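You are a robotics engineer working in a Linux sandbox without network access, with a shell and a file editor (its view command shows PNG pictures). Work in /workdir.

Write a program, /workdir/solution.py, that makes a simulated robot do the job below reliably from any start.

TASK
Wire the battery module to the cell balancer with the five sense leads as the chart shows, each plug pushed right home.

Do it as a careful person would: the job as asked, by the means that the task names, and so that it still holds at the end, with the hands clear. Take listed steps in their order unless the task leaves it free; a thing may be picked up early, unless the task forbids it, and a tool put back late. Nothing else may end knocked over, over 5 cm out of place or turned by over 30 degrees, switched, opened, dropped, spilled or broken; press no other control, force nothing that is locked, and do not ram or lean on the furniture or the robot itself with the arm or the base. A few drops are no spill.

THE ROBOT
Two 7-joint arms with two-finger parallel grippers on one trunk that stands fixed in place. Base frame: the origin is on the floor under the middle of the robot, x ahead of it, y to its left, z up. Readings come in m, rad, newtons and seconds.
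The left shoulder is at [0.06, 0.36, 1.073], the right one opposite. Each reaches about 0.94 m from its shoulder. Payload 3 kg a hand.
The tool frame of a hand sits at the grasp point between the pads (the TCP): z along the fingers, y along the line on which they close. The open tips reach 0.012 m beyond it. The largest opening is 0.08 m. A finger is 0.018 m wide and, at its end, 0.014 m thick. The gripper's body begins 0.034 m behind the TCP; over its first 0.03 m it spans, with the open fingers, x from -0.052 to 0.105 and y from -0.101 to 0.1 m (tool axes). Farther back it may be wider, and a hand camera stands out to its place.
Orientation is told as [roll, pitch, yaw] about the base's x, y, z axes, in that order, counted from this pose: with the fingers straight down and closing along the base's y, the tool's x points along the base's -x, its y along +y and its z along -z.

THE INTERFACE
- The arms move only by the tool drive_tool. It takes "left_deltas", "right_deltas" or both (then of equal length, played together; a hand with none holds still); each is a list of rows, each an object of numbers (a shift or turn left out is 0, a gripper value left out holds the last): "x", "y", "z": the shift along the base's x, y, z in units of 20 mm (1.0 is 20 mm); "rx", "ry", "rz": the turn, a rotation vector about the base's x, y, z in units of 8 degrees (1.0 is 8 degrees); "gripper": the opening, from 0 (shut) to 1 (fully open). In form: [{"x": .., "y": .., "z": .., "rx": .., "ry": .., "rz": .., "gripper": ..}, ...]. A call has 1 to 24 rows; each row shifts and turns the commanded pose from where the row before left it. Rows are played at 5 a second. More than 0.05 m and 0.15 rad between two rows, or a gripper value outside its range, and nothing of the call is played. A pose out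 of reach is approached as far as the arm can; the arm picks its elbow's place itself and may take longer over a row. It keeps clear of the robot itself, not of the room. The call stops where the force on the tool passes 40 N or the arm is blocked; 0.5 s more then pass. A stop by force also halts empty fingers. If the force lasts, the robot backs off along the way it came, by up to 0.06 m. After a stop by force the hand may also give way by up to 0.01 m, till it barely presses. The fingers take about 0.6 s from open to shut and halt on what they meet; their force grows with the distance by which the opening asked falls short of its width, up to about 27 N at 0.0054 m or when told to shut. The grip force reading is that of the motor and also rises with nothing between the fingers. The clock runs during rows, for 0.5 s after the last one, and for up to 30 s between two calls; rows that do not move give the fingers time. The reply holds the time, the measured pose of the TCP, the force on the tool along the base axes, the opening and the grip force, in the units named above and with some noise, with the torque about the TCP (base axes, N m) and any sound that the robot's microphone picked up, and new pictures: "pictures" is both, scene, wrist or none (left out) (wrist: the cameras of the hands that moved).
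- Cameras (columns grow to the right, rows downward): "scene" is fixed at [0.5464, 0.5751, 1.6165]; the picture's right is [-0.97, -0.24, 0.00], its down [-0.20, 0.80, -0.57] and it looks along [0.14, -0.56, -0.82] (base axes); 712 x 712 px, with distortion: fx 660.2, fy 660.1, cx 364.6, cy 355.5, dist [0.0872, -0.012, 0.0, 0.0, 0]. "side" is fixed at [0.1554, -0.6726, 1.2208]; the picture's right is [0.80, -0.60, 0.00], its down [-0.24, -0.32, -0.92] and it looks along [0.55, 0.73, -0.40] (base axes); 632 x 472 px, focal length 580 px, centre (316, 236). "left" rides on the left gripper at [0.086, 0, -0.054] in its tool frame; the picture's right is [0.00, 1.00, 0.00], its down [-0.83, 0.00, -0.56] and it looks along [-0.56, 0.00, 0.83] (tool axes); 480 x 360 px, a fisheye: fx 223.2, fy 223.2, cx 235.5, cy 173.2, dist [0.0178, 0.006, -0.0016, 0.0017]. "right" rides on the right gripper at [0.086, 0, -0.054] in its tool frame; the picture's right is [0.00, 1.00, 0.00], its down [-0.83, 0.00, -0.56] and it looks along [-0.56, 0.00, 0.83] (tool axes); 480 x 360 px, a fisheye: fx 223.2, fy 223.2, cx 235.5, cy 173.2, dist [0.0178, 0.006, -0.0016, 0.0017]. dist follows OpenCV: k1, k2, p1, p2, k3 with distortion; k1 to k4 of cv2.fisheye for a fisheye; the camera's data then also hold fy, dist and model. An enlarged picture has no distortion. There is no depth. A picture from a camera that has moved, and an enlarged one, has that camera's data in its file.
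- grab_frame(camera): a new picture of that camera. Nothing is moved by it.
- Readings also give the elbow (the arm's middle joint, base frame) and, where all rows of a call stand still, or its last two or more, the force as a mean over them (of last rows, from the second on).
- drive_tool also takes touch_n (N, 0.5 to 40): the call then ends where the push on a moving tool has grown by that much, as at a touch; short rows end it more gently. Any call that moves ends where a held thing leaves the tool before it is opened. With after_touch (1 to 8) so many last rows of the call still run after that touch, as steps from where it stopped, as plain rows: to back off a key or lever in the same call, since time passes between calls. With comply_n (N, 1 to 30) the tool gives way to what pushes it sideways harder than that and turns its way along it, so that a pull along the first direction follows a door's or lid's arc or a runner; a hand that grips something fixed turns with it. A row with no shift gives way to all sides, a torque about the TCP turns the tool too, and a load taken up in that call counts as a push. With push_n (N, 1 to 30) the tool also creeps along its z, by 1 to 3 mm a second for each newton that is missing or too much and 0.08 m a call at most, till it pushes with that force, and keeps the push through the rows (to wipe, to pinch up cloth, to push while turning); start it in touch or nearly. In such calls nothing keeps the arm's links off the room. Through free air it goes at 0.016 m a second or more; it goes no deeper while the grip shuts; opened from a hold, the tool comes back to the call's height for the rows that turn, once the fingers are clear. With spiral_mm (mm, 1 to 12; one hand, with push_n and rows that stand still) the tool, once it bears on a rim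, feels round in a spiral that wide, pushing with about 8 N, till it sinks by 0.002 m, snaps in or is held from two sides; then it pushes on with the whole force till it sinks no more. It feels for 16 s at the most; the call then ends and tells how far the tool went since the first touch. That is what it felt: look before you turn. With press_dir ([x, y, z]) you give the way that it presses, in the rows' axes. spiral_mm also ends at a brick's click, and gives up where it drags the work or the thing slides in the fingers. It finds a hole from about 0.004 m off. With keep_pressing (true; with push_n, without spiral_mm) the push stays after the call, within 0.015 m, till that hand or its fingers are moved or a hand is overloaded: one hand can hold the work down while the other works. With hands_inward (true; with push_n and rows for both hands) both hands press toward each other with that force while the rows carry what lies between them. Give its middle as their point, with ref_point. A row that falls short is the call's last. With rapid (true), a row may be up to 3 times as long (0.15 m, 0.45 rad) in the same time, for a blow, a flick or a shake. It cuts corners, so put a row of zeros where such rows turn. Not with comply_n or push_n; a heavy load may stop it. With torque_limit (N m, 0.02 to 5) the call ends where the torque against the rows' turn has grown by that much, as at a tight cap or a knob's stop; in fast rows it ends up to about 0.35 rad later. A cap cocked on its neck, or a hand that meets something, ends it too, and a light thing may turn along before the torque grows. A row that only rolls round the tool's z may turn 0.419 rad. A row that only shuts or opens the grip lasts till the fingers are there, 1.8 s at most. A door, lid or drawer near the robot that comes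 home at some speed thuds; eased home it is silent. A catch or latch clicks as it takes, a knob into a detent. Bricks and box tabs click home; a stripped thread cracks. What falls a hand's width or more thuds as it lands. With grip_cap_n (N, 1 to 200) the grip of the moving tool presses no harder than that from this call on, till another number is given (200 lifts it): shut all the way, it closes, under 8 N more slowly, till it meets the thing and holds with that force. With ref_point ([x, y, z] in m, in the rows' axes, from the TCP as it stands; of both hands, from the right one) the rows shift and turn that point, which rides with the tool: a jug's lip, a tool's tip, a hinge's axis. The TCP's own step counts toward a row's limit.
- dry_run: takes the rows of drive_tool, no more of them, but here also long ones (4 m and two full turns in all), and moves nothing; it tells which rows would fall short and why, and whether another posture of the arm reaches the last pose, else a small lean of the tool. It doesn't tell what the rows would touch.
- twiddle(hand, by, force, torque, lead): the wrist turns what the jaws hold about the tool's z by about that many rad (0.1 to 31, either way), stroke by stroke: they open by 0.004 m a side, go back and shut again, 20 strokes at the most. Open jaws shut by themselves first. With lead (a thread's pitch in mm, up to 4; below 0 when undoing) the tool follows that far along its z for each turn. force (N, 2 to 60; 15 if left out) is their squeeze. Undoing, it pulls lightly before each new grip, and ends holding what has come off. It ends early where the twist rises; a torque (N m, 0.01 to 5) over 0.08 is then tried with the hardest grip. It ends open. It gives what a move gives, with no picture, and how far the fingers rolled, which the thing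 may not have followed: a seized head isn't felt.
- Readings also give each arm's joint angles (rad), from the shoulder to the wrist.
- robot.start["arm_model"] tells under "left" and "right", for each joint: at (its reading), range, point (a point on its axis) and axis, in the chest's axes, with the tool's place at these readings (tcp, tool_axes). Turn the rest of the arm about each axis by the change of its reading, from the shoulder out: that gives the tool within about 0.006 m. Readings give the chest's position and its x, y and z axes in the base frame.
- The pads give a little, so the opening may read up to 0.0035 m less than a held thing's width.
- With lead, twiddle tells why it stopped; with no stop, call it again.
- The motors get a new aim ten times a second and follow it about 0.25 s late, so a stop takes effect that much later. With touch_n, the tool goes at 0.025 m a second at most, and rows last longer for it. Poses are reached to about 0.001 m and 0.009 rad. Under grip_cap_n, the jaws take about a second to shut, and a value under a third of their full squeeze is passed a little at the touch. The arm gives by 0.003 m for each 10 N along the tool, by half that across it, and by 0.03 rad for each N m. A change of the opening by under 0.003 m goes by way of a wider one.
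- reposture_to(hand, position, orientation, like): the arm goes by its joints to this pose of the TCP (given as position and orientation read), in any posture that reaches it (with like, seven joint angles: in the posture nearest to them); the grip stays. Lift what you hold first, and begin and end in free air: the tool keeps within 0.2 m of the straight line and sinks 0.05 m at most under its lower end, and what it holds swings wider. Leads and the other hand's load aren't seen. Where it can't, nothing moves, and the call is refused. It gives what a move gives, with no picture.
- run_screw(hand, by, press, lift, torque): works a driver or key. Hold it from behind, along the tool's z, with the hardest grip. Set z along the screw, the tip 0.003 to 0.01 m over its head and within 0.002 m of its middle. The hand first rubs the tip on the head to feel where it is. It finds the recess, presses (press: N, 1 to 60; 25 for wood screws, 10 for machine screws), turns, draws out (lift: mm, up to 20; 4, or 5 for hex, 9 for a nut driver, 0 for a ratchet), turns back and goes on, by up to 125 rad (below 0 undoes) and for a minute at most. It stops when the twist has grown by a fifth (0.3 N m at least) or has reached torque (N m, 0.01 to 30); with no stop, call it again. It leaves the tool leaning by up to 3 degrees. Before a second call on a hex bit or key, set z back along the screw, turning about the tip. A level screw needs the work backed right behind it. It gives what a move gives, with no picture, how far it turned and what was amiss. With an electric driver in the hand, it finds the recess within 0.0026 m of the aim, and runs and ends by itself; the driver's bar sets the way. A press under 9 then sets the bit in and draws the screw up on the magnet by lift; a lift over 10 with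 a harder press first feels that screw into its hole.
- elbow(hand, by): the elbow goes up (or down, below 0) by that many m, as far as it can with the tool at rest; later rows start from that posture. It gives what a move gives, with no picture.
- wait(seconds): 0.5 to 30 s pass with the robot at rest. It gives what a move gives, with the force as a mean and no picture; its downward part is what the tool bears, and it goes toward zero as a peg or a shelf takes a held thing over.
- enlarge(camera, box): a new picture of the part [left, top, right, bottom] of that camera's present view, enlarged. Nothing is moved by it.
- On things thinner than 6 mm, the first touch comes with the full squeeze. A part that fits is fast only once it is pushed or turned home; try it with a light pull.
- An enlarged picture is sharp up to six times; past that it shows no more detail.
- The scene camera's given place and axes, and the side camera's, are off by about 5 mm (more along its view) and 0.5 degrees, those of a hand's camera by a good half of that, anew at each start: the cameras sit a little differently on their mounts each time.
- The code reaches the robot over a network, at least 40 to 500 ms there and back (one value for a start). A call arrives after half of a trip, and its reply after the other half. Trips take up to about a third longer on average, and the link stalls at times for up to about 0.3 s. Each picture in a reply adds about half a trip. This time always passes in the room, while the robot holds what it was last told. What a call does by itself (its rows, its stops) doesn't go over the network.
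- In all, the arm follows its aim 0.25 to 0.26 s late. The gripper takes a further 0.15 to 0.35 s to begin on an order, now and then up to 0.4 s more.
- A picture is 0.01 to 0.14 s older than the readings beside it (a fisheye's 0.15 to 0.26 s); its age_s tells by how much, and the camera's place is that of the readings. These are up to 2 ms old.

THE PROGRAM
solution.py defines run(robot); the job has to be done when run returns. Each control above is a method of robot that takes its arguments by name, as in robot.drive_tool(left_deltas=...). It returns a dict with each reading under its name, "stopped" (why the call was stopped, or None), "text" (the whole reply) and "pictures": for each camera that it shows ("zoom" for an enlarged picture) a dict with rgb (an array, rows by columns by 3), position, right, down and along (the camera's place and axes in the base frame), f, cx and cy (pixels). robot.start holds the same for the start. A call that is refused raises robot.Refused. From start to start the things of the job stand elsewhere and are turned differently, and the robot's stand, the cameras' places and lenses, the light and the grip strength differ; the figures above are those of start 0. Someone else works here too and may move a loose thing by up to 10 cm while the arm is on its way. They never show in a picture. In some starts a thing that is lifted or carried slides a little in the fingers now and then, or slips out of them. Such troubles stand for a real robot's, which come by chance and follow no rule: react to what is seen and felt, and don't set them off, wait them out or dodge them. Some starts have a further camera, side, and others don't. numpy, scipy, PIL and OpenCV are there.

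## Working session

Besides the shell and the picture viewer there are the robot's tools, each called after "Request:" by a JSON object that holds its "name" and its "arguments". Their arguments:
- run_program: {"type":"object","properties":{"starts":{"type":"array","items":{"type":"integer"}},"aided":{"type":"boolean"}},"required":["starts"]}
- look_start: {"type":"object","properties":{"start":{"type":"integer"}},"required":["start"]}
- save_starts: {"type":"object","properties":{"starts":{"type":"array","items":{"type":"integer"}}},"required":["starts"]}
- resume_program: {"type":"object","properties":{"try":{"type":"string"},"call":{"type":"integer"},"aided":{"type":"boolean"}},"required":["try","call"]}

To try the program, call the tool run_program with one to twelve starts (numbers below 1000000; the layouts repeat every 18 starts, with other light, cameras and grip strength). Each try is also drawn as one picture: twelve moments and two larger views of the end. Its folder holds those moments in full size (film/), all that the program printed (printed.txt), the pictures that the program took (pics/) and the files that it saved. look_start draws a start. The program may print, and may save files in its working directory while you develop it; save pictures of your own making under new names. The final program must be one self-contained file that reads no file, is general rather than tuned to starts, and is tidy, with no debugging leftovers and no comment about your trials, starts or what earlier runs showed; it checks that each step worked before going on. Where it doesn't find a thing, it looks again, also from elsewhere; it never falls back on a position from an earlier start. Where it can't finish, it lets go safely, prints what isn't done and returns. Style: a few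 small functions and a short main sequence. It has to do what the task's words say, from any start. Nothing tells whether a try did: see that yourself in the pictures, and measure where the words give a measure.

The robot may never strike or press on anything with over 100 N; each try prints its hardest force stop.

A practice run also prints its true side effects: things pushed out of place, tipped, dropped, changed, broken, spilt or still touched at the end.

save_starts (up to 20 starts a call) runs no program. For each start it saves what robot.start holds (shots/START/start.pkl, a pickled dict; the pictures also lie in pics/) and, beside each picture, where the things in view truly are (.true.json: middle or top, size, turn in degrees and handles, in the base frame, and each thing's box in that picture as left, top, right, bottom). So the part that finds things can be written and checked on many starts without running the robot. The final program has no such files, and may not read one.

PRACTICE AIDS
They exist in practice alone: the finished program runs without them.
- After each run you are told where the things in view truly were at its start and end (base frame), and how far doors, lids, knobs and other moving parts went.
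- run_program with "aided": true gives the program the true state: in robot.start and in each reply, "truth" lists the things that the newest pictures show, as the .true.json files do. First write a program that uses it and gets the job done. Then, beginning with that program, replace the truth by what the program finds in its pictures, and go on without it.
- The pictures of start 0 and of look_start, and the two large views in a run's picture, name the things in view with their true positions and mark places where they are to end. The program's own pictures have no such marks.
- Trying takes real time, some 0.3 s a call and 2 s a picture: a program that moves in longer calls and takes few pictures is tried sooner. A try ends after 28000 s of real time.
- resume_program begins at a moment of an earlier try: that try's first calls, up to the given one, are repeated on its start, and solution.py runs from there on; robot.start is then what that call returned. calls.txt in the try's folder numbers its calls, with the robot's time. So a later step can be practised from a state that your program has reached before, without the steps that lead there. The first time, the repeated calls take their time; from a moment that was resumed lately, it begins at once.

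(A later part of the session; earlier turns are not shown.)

```bash
cd /workdir; cat src/a_base.py src/b_sockets.py
```

```text
"""Wire the battery module to the cell balancer with the five sense leads.

A hand's place is written [x, y, z, yaw, tilt], angles in degrees. At yaw 0 the hand faces along +x
with its camera behind it; tilt swings the fingers from straight down toward the way it faces.
"""
import re
from collections import Counter
from contextlib import suppress
from dataclasses import dataclass, field, replace
from functools import lru_cache
from itertools import product

import cv2
import numpy as np
from scipy import ndimage, optimize
from scipy.spatial.transform import Rotation

COLOURS = ('black', 'white', 'yellow', 'blue', 'red')
HANDS = ('left', 'right')
SIDE = {'left': 1, 'right': -1}
OTHER = {'left': 'right', 'right': 'left'}
SERVES = {'left': 'module', 'right': 'balancer'}
SERVED_BY = {device: hand for hand, device in SERVES.items()}
LABEL = {'module': 'B', 'balancer': 'IN '}
UP = np.array([0.0, 0.0, 1.0])
DOWN = np.diag([-1.0, 1.0, -1.0])
CUBE = np.array([[x, y, z] for x in (-.5, .5) for y in (-.5, .5) for z in (-.5, .5)])

# Sizes of the parts (m)
PITCH, RING, SOCKET_HEIGHT = 0.040, 0.009, 0.050
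BODY = np.array([0.030, 0.012, 0.014])     # a plug's body: length, width, height
PIN, ROUND, LEAD = 0.014, 0.0015, 0.545
SLEEVE = np.array([[x, r * np.cos(a), r * np.sin(a)] for x, r in ((-0.015, 0.0026), (-0.024, 0.0013))
                   for a in np.arange(6) * np.pi / 3])
MAT = np.array([0.78, 1.0, 0.77])          # the bench mat's colour in neutral light
SHAPES = {                                 # boxes round each device, from its middle socket (x leads into it)
    'module': [((0, -0.11, -0.05), (0.03, 0.11, 0.035)), ((0.03, -0.157, -0.05), (0.21, 0.157, 0.18)),
               ((0.02, -0.16, -0.05), (0.21, 0.16, -0.04)), ((0.09, -0.19, -0.05), (0.15, 0.19, -0.045))],
    'balancer': [((0, -0.11, -0.05), (0.14, 0.11, 0.035)), ((0.02, -0.08, 0), (0.14, 0.08, 0.05)),
                 ((0.04, -0.135, -0.05), (0.1, 0.135, -0.045))]}

# The grasp
TILT = 18.0
BEHIND = 0.005                             # the TCP takes the body this far behind its middle
TIP_GAP = 0.0045                           # fingertips stop above leads that lie on the bench
OPENING = 0.022
STRAIGHT, ASKEW = 0.0145, 0.042            # the most that the opening reads with a plug held so
TWISTS = (0, 15, -15, 28, -28)             # the shutting fingers turn a plug straight by this much
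PLUGGING = [(twist, TILT, -BEHIND) for twist in TWISTS]
CARRYING = PLUGGING + [(turn + twist, tilt, shift) for twist in TWISTS for shift in (0.004, 0.011)
                       for turn, tilt in ((0, 0), (0, -20), (0, -32), (180, 18), (180, 27), (0, -42))]
CARRYING += [(turn + twist, tilt, shift) for tilt in (18, 26) for twist in (52, -52, 62, -62)    # by two corners
             for turn, shift in ((0, -0.004), (180, 0.004))]

# The robot. A view is a hand's place from a middle socket: back, outward, up, yaw outward, tilt.
PANEL_VIEWS = ((0.1, 0.07, 0.095, -35, 18), (0.1, -0.035, 0.095, 25, 18), (0.09, 0.03, 0.19, 0, -3))
LOOKOUTS = ((0.18, 0.1, 0.14, 0, 10), (0.08, 0.02, 0.2, 0, -14), (0.15, 0.24, 0.15, -25, 0))
SHOULDER = np.array([0.06, 0.36, 1.073])
HAND_BOXES = [((-0.028, -0.101, -0.11), (0.028, 0.101, -0.034)), ((-0.052, -0.02, -0.08), (-0.028, 0.02, -0.04)),
              ((0.03, -0.014, -0.068), (0.1, 0.014, -0.04)), ((-0.05, -0.05, -0.22), (0.05, 0.05, -0.11))]


class Trouble(Exception):
    """A step that did not work."""


def heading(yaw):
    return np.array([np.cos(np.radians(yaw)), np.sin(np.radians(yaw)), 0.0])


def frame(yaw, rise=0.0):
    """Axes (as columns) of a thing that points along yaw, its nose raised by rise."""
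    (c, s, _), (level, up, _) = heading(yaw), heading(rise)
    return np.array([[c * level, -s, -c * up], [s * level, c, -s * up], [up, 0, level]])


def wrap(angle):
    return (angle + 180) % 360 - 180


@dataclass
class Solid:
    """An upright box between two corners, which are given from an origin and along a yaw."""
    origin: np.ndarray
    yaw: float
    low: tuple
    high: tuple

    def local(self, points):
        return (points - self.origin) @ frame(self.yaw)

    def distance(self, points):
        beyond = np.maximum(self.low - self.local(points), self.local(points) - self.high)
        return np.linalg.norm(beyond.clip(0), axis=-1) + beyond.max(-1).clip(max=0)

    def hides(self, eye, points, pad=0.003):
        eye, rays = self.local(eye), self.local(points) - self.local(eye) + 1e-12
        near, far = (np.subtract(self.low, pad) - eye) / rays, (np.add(self.high, pad) - eye) / rays
        return np.minimum(near, far).max(-1).clip(0) < np.maximum(near, far).min(-1).clip(max=1)


# ---------------------------------------------------------------- cameras

def project(pic, points):
    """Pixels at which points of the base frame appear."""
    x, y, z = np.moveaxis((points - pic['position']) @ pic['axes'], -1, 0)
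    if pic.get('model') == 'fisheye':
        r = np.hypot(x, y) + 1e-12
        t = np.arctan2(r, z)
        scale = t * np.polyval([*pic['dist'][::-1], 1], t * t) / r
    else:
        scale = 1 / np.maximum(z, 1e-3)
    return np.stack([pic['cx'] + pic['f'] * x * scale, pic['cy'] + pic.get('fy', pic['f']) * y * scale], -1)


def sample(pic, image, points, border=cv2.BORDER_CONSTANT):
    """Values of an image at the pixels where the points appear (by default 0 outside it)."""
    uv = project(pic, points).astype(np.float32)
    flat = cv2.remap(image, uv.reshape(len(uv), -1, 2), None, cv2.INTER_LINEAR, borderMode=border)
    return flat.reshape(uv.shape[:-1] + image.shape[2:])


def remounted(pic, error):
    """The picture's camera, put right by a mounting error (shift and turn in its own axes)."""
    return {**pic, 'position': pic['position'] + pic['axes'] @ error[:3],
            'axes': pic['axes'] @ Rotation.from_rotvec(error[3:]).as_matrix()}


def with_axes(pic):
    return {**pic, 'axes': np.column_stack([pic['right'], pic['down'], pic['along']])}


# ---------------------------------------------------------------- the robot

class Rig:
    """The robot, its newest readings and what is known of its hand cameras."""

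    def __init__(self, robot):
        self.robot, self.now, self.sounds = robot, robot.start, set()
        self.error = {hand: np.zeros(6) for hand in HANDS}
        self.aim = {hand: self.pose(hand) for hand in HANDS}
        self.mount = {}
        for hand in HANDS:
            pic, (position, axes) = with_axes(robot.start['pictures'][hand]), self.pose(hand)
            self.mount[hand] = {**pic, 'position': (pic['position'] - position) @ axes, 'axes': axes.T @ pic['axes']}

    def pose(self, hand):
        turn = Rotation.from_euler('xyz', self.now[hand + '_orientation']).as_matrix()
        return np.array(self.now[hand + '_position']), turn @ DOWN

    def place(self, hand):
        position, axes = self.pose(hand)
        yaw, _, pitch = Rotation.from_matrix(axes @ DOWN).as_euler('ZXY', degrees=True)
        return np.array([*position, yaw, -pitch])

    def width(self, hand):
        return self.now[hand + '_gripper_width']

    def holds_plug(self, hand, widest=STRAIGHT):
        return self.now[hand + '_gripper_force'] > 12 and 0.009 < self.width(hand) < widest

    def heard(self, sound):
        """Whether there was such a sound since this was last asked."""
        heard, self.sounds = sound in self.sounds, self.sounds - {sound}
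        return heard

    def drive(self, rows, **options):
        self.now = self.robot.drive_tool(**{hand + '_deltas': r for hand, r in rows.items()}, **options)
        self.sounds.update(*(re.findall('[a-z]+', line) for line in re.findall('heard:(.*)', self.now['text'])))
        if self.now['stopped'] or 'push_n' in options:
            self.aim.update({hand: self.pose(hand) for hand in rows})
        return self.now['stopped']

    def rows(self, hand, route, step):
        """Rows that take the hand from where it is through the places of the route."""
        (position, axes), start, rows = self.aim[hand], self.place(hand), []
        for goal in np.array(route, float):
            way = goal - start
            if rows and not way.any():
                continue
            count = int(np.ceil(max(np.linalg.norm(way[:3]) / step, np.linalg.norm(way[3:]) / 8.2, 1)))
            for at in np.linspace(start, goal, count + 1)[1:]:
                new = frame(*at[3:]) @ DOWN
                shift, turn = at[:3] - position, Rotation.from_matrix(new @ axes.T).as_rotvec(degrees=True)
                parts = int(max(np.linalg.norm(shift) / 0.0495, np.linalg.norm(turn) / 8.55)) + 1
                row = np.r_[shift / 0.02, turn / 8] / parts
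                rows += [dict(zip(('x', 'y', 'z', 'rx', 'ry', 'rz'), row.tolist())) for _ in range(parts)]
                position, axes = at[:3], new
            start = goal
        self.aim[hand] = position, axes
        return rows

    def move(self, routes, opening=None, step=0.03, rest=0, **options):
        """Play a route for each hand named, then rest for some rows. Returns why it stopped, or None."""
        rows = {hand: self.rows(hand, route, step) for hand, route in routes.items()}
        count = max(map(len, rows.values())) + rest
        for own in rows.values():
            own += [{} for _ in range(count - len(own))]
            if opening is not None:
                own[0]['gripper'] = opening / 0.08
        for first in range(0, count, 24):
            stopped = self.drive({hand: own[first:first + 24] for hand, own in rows.items()}, **options)
            if stopped:
                return stopped
        for hand in routes:
            if np.linalg.norm(self.aim[hand][0] - self.pose(hand)[0]) > 0.004:
                self.aim[hand] = self.pose(hand)
        return None

    def go(self, hand, *route, **options):
        """Move one hand through free air and make sure that it got there."""
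        stopped = self.move({hand: route}, **options)
        miss = self.place(hand) - route[-1]
        if stopped or np.linalg.norm(miss[:3]) > 0.015 or max(abs(wrap(miss[3:]))) > 4:
            raise Trouble(f'the {hand} hand did not reach its place ({stopped})')

    def settle(self, hand, place):
        """Close what is left of the way to a place."""
        for _ in range(2):
            miss = self.place(hand) - place
            if np.linalg.norm(miss[:3]) > 0.0012 or max(abs(wrap(miss[3:]))) > 1:
                self.aim[hand] = self.pose(hand)
                self.go(hand, place, rest=1)

    def reposture(self, hand):
        """Give the arm the posture that it began with; the hand ends where it is."""
        self.now = self.robot.reposture_to(hand=hand, position=self.now[hand + '_position'],
                                           orientation=self.now[hand + '_orientation'],
                                           like=self.robot.start[hand + '_joint angles'])
        self.aim[hand] = self.pose(hand)

    def grip(self, hand, opening, force=200):
        self.drive({hand: [{'gripper': opening / 0.08}]}, grip_cap_n=force)

    def look(self, hand, points=None, margin=0.0):
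        """A picture by the hand's camera; with points, one enlarged round them by a margin (m)."""
        if points is None:
            pic = self.robot.grab_frame(camera=hand)['pictures'][hand]
        else:
            (position, axes), mount = self.pose(hand), self.mount[hand]
            camera = remounted({**mount, 'position': position + axes @ mount['position'],
                                'axes': axes @ mount['axes']}, self.error[hand])
            uv = project(camera, np.reshape(points, (-1, 3)))
            pad = margin * camera['f'] / np.linalg.norm(np.reshape(points, (-1, 3))[0] - camera['position'])
            size = np.array(mount['rgb'].shape[1::-1])
            low = np.clip(uv.min(0) - pad, 0, size - 40)
            high = np.clip(uv.max(0) + pad, low + 40, size)
            pic = self.robot.enlarge(camera=hand, box=[int(v) for v in (*low, *high)])['pictures']['zoom']
        return remounted(with_axes(pic), self.error[hand])


# ---------------------------------------------------------------- sockets

@dataclass
class Panel:
    """A row of five sockets; number 0 is the leftmost. Its yaw points into the panel."""
    centre: np.ndarray
    yaw: float

    def socket(self, number):
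        return self.centre + (2 - number) * PITCH * heading(self.yaw + 90)

    @property
    def sockets(self):
        return np.array([self.socket(number) for number in range(5)])


def ring_image(pic, device):
    """Brightness, signed so that the rings stand out: dark on the module, light on the balancer."""
    return (-1 if device == 'module' else 1) * np.log(pic['rgb'].astype(np.float32).mean(2) + 10)


def find_panel(pic, device, height=0.79, step=0.002):
    """The rough place of a row of five rings ahead of the camera, or None."""
    xs = pic['position'][0] + np.arange(0.12, 0.48, step)
    ys = pic['position'][1] + np.arange(-0.35, 0.35, step)
    grid = np.stack(np.meshgrid(xs, ys, [height], indexing='ij'), -1)[:, :, 0]
    image = ring_image(pic, device)
    spokes = [np.array([0, np.cos(a), np.sin(a)]) * RING for a in np.arange(8) * np.pi / 4]
    contrast = [sample(pic, image, grid + 0.6 * s) - sample(pic, image, grid + 1.5 * s) for s in spokes]
    contrast = np.sort(contrast, 0)[:4].mean(0)
    best = (0.2, None)
    for yaw in range(-16, 17, 2):
        five = np.array([ndimage.shift(contrast, heading(yaw + 90)[:2] * k * PITCH / step, order=1)
                         for k in range(-2, 3)])
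        score = (five.min(0) + five.mean(0)) / 2
        i, j = np.unravel_index(score.argmax(), score.shape)
        if score[i, j] > best[0]:
            best = (score[i, j], Panel(grid[i, j], yaw))
    return best[1]


def ring_pixels(pic, device, panel, step=0.00012):
    """The pixels of the five rings' middles, each sought near where the panel puts it."""
    span, inner = np.arange(-170, 171) * step, np.arange(-92, 93) * step
    radius = np.hypot(*np.meshgrid(inner, inner)) - RING
    template = (-radius * np.exp(-(radius / 0.0008) ** 2 / 2)).astype(np.float32)
    across, image, found = heading(panel.yaw + 90), ring_image(pic, device), []
    for socket in panel.sockets:
        grid = socket + span[:, None, None] * UP + span[None, :, None] * across
        match = cv2.matchTemplate(sample(pic, image, grid, cv2.BORDER_REPLICATE), template, cv2.TM_CCOEFF)
        found.append(grid[92:-92, 92:-92][np.unravel_index(match.argmax(), match.shape)])
    return project(pic, np.array(found))


def fit_panel(pics, device, panel):
    """The panel and the camera's mounting error that explain all views, and the worst ring's miss (pixels).

    The arm is allowed a slight error of its own in each view.
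    """
    def cameras(v):
        return [remounted(pic, v[4:10] + own) for pic, own in zip(pics, v[10:].reshape(-1, 6))]

    def misses(v):
        return np.ravel([project(pic, Panel(v[:3], v[3]).sockets) - uv for pic, uv in zip(cameras(v), seen)])

    spread = np.r_[0.002, 0.002, 0.003, [0.004] * 3, np.tile(np.repeat([0.0003, 0.0008], 3), len(pics))]
    v = np.r_[panel.centre, panel.yaw, 0 * spread]
    for _ in range(3):
        seen = [ring_pixels(pic, device, Panel(v[:3], v[3])) for pic in cameras(v)]
        v = optimize.least_squares(lambda v: np.r_[np.arcsinh(misses(v) / 0.1), v[4:] / spread], v,
                                   x_scale=np.r_[[0.001] * 3, 1, spread]).x
    return Panel(v[:3], v[3]), v[4:10], np.median(np.linalg.norm(misses(v).reshape(-1, 5, 2), axis=-1), 0).max()
```

```bash
cd /workdir; cat src/c_plugs.py; cat src/*.py > solution.py; awk 'length>120' solution.py; python3 -c "import solution"; rm -rf src_v8; cp -r src src_v8; cp solution.py /tmp/final_v8.py; cat mk.sh
```

```text
# ---------------------------------------------------------------- colours and the chart

def ramp(value, low, high):
    return np.clip((value - low) / (high - low), 0, 1).astype(np.float32)


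def tints(rgb):
    """Redness and blueness against green, and brightness, all as logarithms."""
    r, g, b = np.moveaxis(np.log(rgb.astype(np.float32) + 6), -1, 0)
    return r - g, b - g, np.log(rgb.mean(-1, dtype=np.float32) + 6)


def colour_maps(pic):
    """For each lead colour, how much (0 to 1) each pixel has it, judged against the mat around it."""
    red, blue, light = tints(cv2.GaussianBlur(pic['rgb'], (0, 0), 0.6))
    mat = np.log(MAT[[0, 2]])
    for reach in (0.25, 0.12, 0.08):
        on_mat = (np.hypot(red - mat[0], blue - mat[1]) < reach) & (red + blue < -0.25)
        if on_mat.any():
            mat = np.median(red[on_mat]), np.median(blue[on_mat])
    usual = np.median(light[on_mat] if on_mat.any() else light)
    weight = (on_mat & (light > usual - 0.6)).astype(np.float32)
    total, count = (cv2.blur(layer, (91, 91)) for layer in ((light - usual) * weight, weight))
    red, blue, light = red - mat[0], blue - mat[1], light - usual - total / (count + 0.02)
    plain = ramp(np.maximum(abs(red - blue), red - 0.15), 0.45, 0.25)
    grey = ramp(np.minimum(red, blue + 0.03), 0.05, 0.14)
    return {'black': np.maximum(ramp(light, -0.4, -0.85), grey * ramp(light, 0.2, 0)) * plain,
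            'white': grey * ramp(light, -0.45, -0.25) * plain,
            'yellow': ramp(red - blue, 0.3, 0.85) * ramp(-blue, 0.05, 0.2) * ramp(red + blue, 0.6, 0.3),
            'blue': ramp(blue - red, 0.25, 0.65),
            'red': ramp(red, 0.33, 0.72) * ramp(red + blue, 0.3, 0.6),
            'mat': ramp(np.hypot(red, blue), 0.18, 0.1)}


def coloured(pic):
    """The picture with its colour maps, these kept to the bench: the floor is as grey as some plugs."""
    maps = colour_maps(pic)
    mat, bench = ndimage.binary_opening(maps['mat'] > 0.7, iterations=3), np.zeros_like(maps['mat'])
    if mat.any():
        cv2.fillConvexPoly(bench, cv2.convexHull(np.argwhere(mat.T)), 1)
    return {**pic, 'maps': {name: share * bench for name, share in maps.items()}, 'bench': bench}


def read_chart(pic, distance=0.5):
    """The colours of the chart's rows from the top down, or None. The yellow bar gives their shape."""
    maps, best = colour_maps(pic), (0.4, None)
    plain = 1 - np.max([maps[colour] for colour in COLOURS[2:]], 0)
    blobs, count = ndimage.label(ndimage.binary_fill_holes(maps['yellow'] > 0.5))
    for blob in range(1, count + 1):
        v, u = np.nonzero(blobs == blob)
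        if not 400 < len(u) < 20000:
            continue
        light = tints(pic['rgb'])[2]
        light -= np.median(light[v, u])
        maps.update(black=ramp(light, -0.4, -0.7) * plain, white=ramp(light, 0.05, 0.2) * plain)
        rays = np.column_stack([(u - pic['cx']) / pic['f'], (v - pic['cy']) / pic['f'], u * 0 + 1]) @ pic['axes'].T
        bar = pic['position'] + rays * distance / rays[:, :1]
        midline = abs(bar[:, 2] - np.polyval(np.polyfit(bar[:, 1], bar[:, 2], 1), bar[:, 1])) < 0.002
        for pitch in np.arange(0.02, 0.06, 0.001):
            rows = bar + np.arange(4, -5, -1)[:, None, None] * pitch * UP
            on_paper = ramp(np.median(sample(pic, light, rows[:, midline] - pitch / 2 * UP), 1), 0.05, 0.2)
            lettered = sample(pic, light, rows).std(1) > 0.08
            share = np.array([sample(pic, maps[colour], rows).mean(1) * on_paper * lettered for colour in COLOURS]).T
            for five in (share[first:first + 5] for first in range(5)):
                if len(set(five.argmax(1))) == 5 and five.max(1).min() > best[0]:
                    best = (five.max(1).min(), [COLOURS[i] for i in five.argmax(1)])
    return best[1]


# ---------------------------------------------------------------- plugs

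@dataclass
class Plug:
    """A plug's colour, the middle of its body, the way that its pin points, how much lies over it
    and how badly its outline fits the pictures."""
    colour: str
    centre: np.ndarray
    yaw: float
    rise: float = 0.0
    roll: float = 0.0
    cover: float = 0.0
    mismatch: float = 0.0

    def at(self, offset):
        return self.centre + np.asarray(offset) @ frame(self.yaw, self.rise).T

    @property
    def width(self):
        return BODY[1:] @ abs(heading(self.roll)[:2])

    @property
    def parts(self):
        """The cores of its body and of the sleeve behind it, without their rounded skin."""
        c, s, _ = heading(self.roll)
        return self.at(CUBE * (BODY - 2 * ROUND) @ [[1, 0, 0], [0, c, s], [0, -s, c]]), self.at(SLEEVE)


def in_sight(pic, points, solids):
    """Which points the camera sees against the bench, past the fingers or between them, clear of the solids."""
    right, down, along = np.moveaxis((points - pic['position']) @ pic['axes'], -1, 0)
    seen = (sample(pic, pic['bench'], points) > 0.99) & ((down < 0.25 * along) | (abs(right) < 0.03 * along))
    for solid in solids:
        seen &= ~solid.hides(pic['position'], points)
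    return seen


class Window:
    """What a picture shows of a plug's colour, on a plane through the plug that faces the camera."""
    GRID = np.mgrid[-45:46, -45:46].reshape(2, -1).T * 0.0008

    def __init__(self, pic, plug, solids):
        self.eye, ray = pic['position'], plug.centre - pic['position']
        self.depth = np.linalg.norm(ray)
        self.axes = frame(np.degrees(np.arctan2(ray[1], ray[0])), np.degrees(np.arcsin(ray[2] / self.depth)))
        self.blur = max(0.0007, 1.2 * self.depth / pic['f'])
        behind = self.eye + 1.5 * (ray + self.GRID @ self.axes[:, 1:].T)
        shares = np.array([sample(pic, pic['maps'][colour], behind) for colour in COLOURS])
        self.shown = shares[COLOURS.index(plug.colour)]
        self.foreign = shares.max(0) - self.shown
        hidden = np.maximum(0.6 * shares[0], shares[1:].max(0)) - self.shown    # black may be a mere shadow
        self.weight = in_sight(pic, behind, solids) * (1 - hidden.clip(0))

    def outside(self, plug, cells=slice(None)):
        """How far the cells lie outside the outlines of the plug's body and of its sleeve."""
        distances = []
        for corners in plug.parts:
            seen = (corners - self.eye) @ self.axes
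            seen = seen[:, 1:] * self.depth / seen[:, :1]
            hull = seen[cv2.convexHull(seen.astype(np.float32), returnPoints=False).ravel()]
            normals = (np.roll(hull, -1, 0) - hull) @ [[0, -1], [1, 0]]
            normals /= np.linalg.norm(normals, axis=1, keepdims=True) + 1e-12
            distances.append((normals @ self.GRID[cells].T - (hull * normals).sum(1)[:, None]).max(0))
        return np.array(distances) - ROUND

    def misses(self, plug, cells, swell):
        drawn = 0.5 - 0.5 * np.tanh((self.outside(plug, cells).min(0) - swell) / self.blur)
        return (drawn - self.shown[cells]) * self.weight[cells]


def fit_plug(pics, plug, spread, solids):
    """The plug moved, within a spread (along, across, up, yaw, rise, roll), till its outline fits."""
    def moved(v):
        v = v[:6] * spread
        return Plug(plug.colour, plug.at(v[:3]), wrap(plug.yaw + v[3]), plug.rise + v[4], plug.roll + v[5])

    def misses(v):
        return np.concatenate([w.misses(moved(v), cells, v[6] * 0.0002) for w, cells in zip(windows, near)] + [v])

    windows, v = [Window(pic, plug, solids) for pic in pics], np.zeros(7)
    for band in (0.008, 0.004):
        near = [np.flatnonzero(window.outside(moved(v))[0] < band) for window in windows]
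        fit = optimize.least_squares(misses, v, method='lm', max_nfev=70)
        v = fit.x
    found, counted = moved(v), sum(np.sum(w.weight[cells] ** 2) for w, cells in zip(windows, near))
    found.cover = min(np.average(w.foreign, weights=(w.outside(found).min(0) < -0.0005) + 1e-9) for w in windows)
    found.mismatch = np.sqrt((np.sum(fit.fun[:-7] ** 2) + 5) / (counted + 5))
    return found


def best_fit(pics, guesses, spread, solids, worst=0.3):
    """The best of the fits from several guesses, or None if none is good."""
    found = min((fit_plug(pics, guess, spread, solids) for guess in guesses), key=lambda plug: plug.mismatch)
    return found if found.mismatch < worst else None


def pin_down(pics, plug, top, solids):
    """The plug's whole pose from close pictures taken from two sides, or None if it is not there."""
    grid = np.mgrid[-0.04:0.04:0.002, -0.04:0.04:0.002, 0.007:0.05:0.003].reshape(3, 40, -1).T + [*plug.centre[:2], top]
    score = -8 * np.linalg.norm(grid - plug.centre, axis=-1)
    for pic in pics:
        width = 0.005 * pic['f'] / np.linalg.norm(plug.centre - pic['position'])
        score += sample(pic, cv2.GaussianBlur(pic['maps'][plug.colour], (0, 0), width), grid)
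    thickest = grid[np.unravel_index(score.argmax(), score.shape)]
    guesses = [plug] + [Plug(plug.colour, thickest, plug.yaw, 0, roll) for roll in (0, 60, -60)]
    return best_fit(pics, guesses, [0.008, 0.008, 0.004, 15, 6, 20], solids)


def held_plug(pic, usual):
    """The plug in the fingers, from where the mat shows between them, above its nose and below its rear.
    Where another lead hides an edge, the plug is taken to lie as level as it can."""
    maps, steps, across = colour_maps(pic), np.arange(-0.008, 0.016, 0.0002), np.arange(-0.012, 0.012, 0.0002)
    mat, foreign = maps['mat'], sum(maps[colour] for colour in COLOURS[2:] if colour != usual.colour)
    lines = sample(pic, mat, usual.at([[[0, y, z] for y in across] for z in np.arange(0.009, 0.022, 0.001)])) > 0.5
    aside = np.median([across[gap].mean() for gap in lines if 0.009 < gap.sum() * 0.0002 < 0.015] or [0])

    def edge(x, y, way):
        line = usual.at([[x, y + aside, way * (BODY[1 if usual.roll else 2] / 2 + step)] for step in steps])
        end = steps[np.argmax(np.r_[sample(pic, mat, line)[:-1], 1] > 0.5)]
        hidden = (sample(pic, foreign, line) > 0.3) & (abs(steps - end + 0.003) < 0.003)
        return sorted([way * end, way * (end - 0.0002 * hidden.sum())])

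    noses, rears = edge(0.0145, 0, 1), max(edge(-0.0145, y, -1) for y in (-0.004, 0.004))
    nose = np.clip(rears[0], *noses)
    rear = np.clip(nose, *rears)
    if max(abs(nose), abs(rear)) > 0.012:
        nose = rear = 0
    rise = usual.rise + np.degrees((nose - rear) / 0.024)
    return replace(usual, centre=usual.at([0, aside, (nose + rear) / 2]), rise=rise)


def tail(pic, image, plug):
    """How plainly a sleeve and a lead leave the plug's rear (0 to 2)."""
    sleeve = plug.at(np.outer(np.linspace(-0.019, -0.026, 8), [1, 0, 0]))
    fan = sleeve[-1] + np.array([np.outer(np.linspace(0.004, 0.024, 12), -heading(plug.yaw + turn) - 0.1 * UP)
                                 for turn in range(-48, 49, 6)])
    return sample(pic, image, sleeve).mean() + sample(pic, image, fan).mean(1).max()


def patches_like_plugs(footprint, step):
    """Cells of a view from above where a body-sized patch stands alone, each with its direction."""
    cells, scores = np.mgrid[-10:11, -10:11] * step, []
    for yaw in range(0, 180, 15):
        along, across = abs(np.tensordot(frame(yaw)[:2, :2].T, cells, 1))
        body, sides = (along < 0.013) & (across < 0.0045), (along < 0.013) & (abs(across - 0.012) < 0.002)
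        scores.append(cv2.filter2D(footprint, -1, body / body.sum() - 1.2 * sides / sides.sum()))
    score, best = np.max(scores, 0), np.argmax(scores, 0)
    peaks = np.argwhere((score > 0.45) & (score == ndimage.maximum_filter(score, 13))).tolist()
    return [(i, j, 15 * best[i, j]) for i, j in sorted(peaks, key=lambda peak: -score[tuple(peak)])[:4]]


def find_plugs(pic, middle, size, solids, step=0.002):
    """The plugs that lie on a patch of the bench."""
    xs, ys = (np.arange(-half, half, step) for half in np.divide(size, 2))
    grid = middle + np.stack(np.meshgrid(xs, ys, [0.0], indexing='ij'), -1)[:, :, 0]
    seen, found = in_sight(pic, grid + 0.007 * UP, solids), []
    for colour in COLOURS:
        image = np.maximum(pic['maps'][colour], 0.6 * (1 - pic['bench']))    # a lead may run on beyond the bench
        footprint = np.minimum(*(sample(pic, image, grid + z * UP) for z in (0.002, 0.013))) * seen
        for i, j, yaw in patches_like_plugs(footprint, step):
            plug = Plug(colour, grid[i, j] + BODY[2] / 2 * UP, yaw)
            for _ in range(2):
                ways = [Plug(colour, plug.centre, plug.yaw + turn) for turn in (0, 180)]
                tails = [tail(pic, image, way) for way in ways]
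                plug = fit_plug([pic], ways[np.argmax(tails)], [0.005, 0.005, 0.0003, 15, 1, 3], solids)
            if (plug.mismatch < 0.27 and min(tails) < min(1.4, max(tails) - 0.3)
                    and all(solid.distance(plug.centre) > 0.007 for solid in solids)):
                found.append(plug)
    plugs = []
    for plug in sorted(found, key=lambda plug: plug.mismatch):
        if all(np.linalg.norm(other.centre - plug.centre) > 0.011 for other in plugs):
            plugs.append(plug)
    return plugs
#!/bin/bash
cd /workdir; cat src/*.py dev/devwrap.py dev/tail.py $1 > solution.py; python3 -c "import ast;ast.parse(open('solution.py').read())"
```

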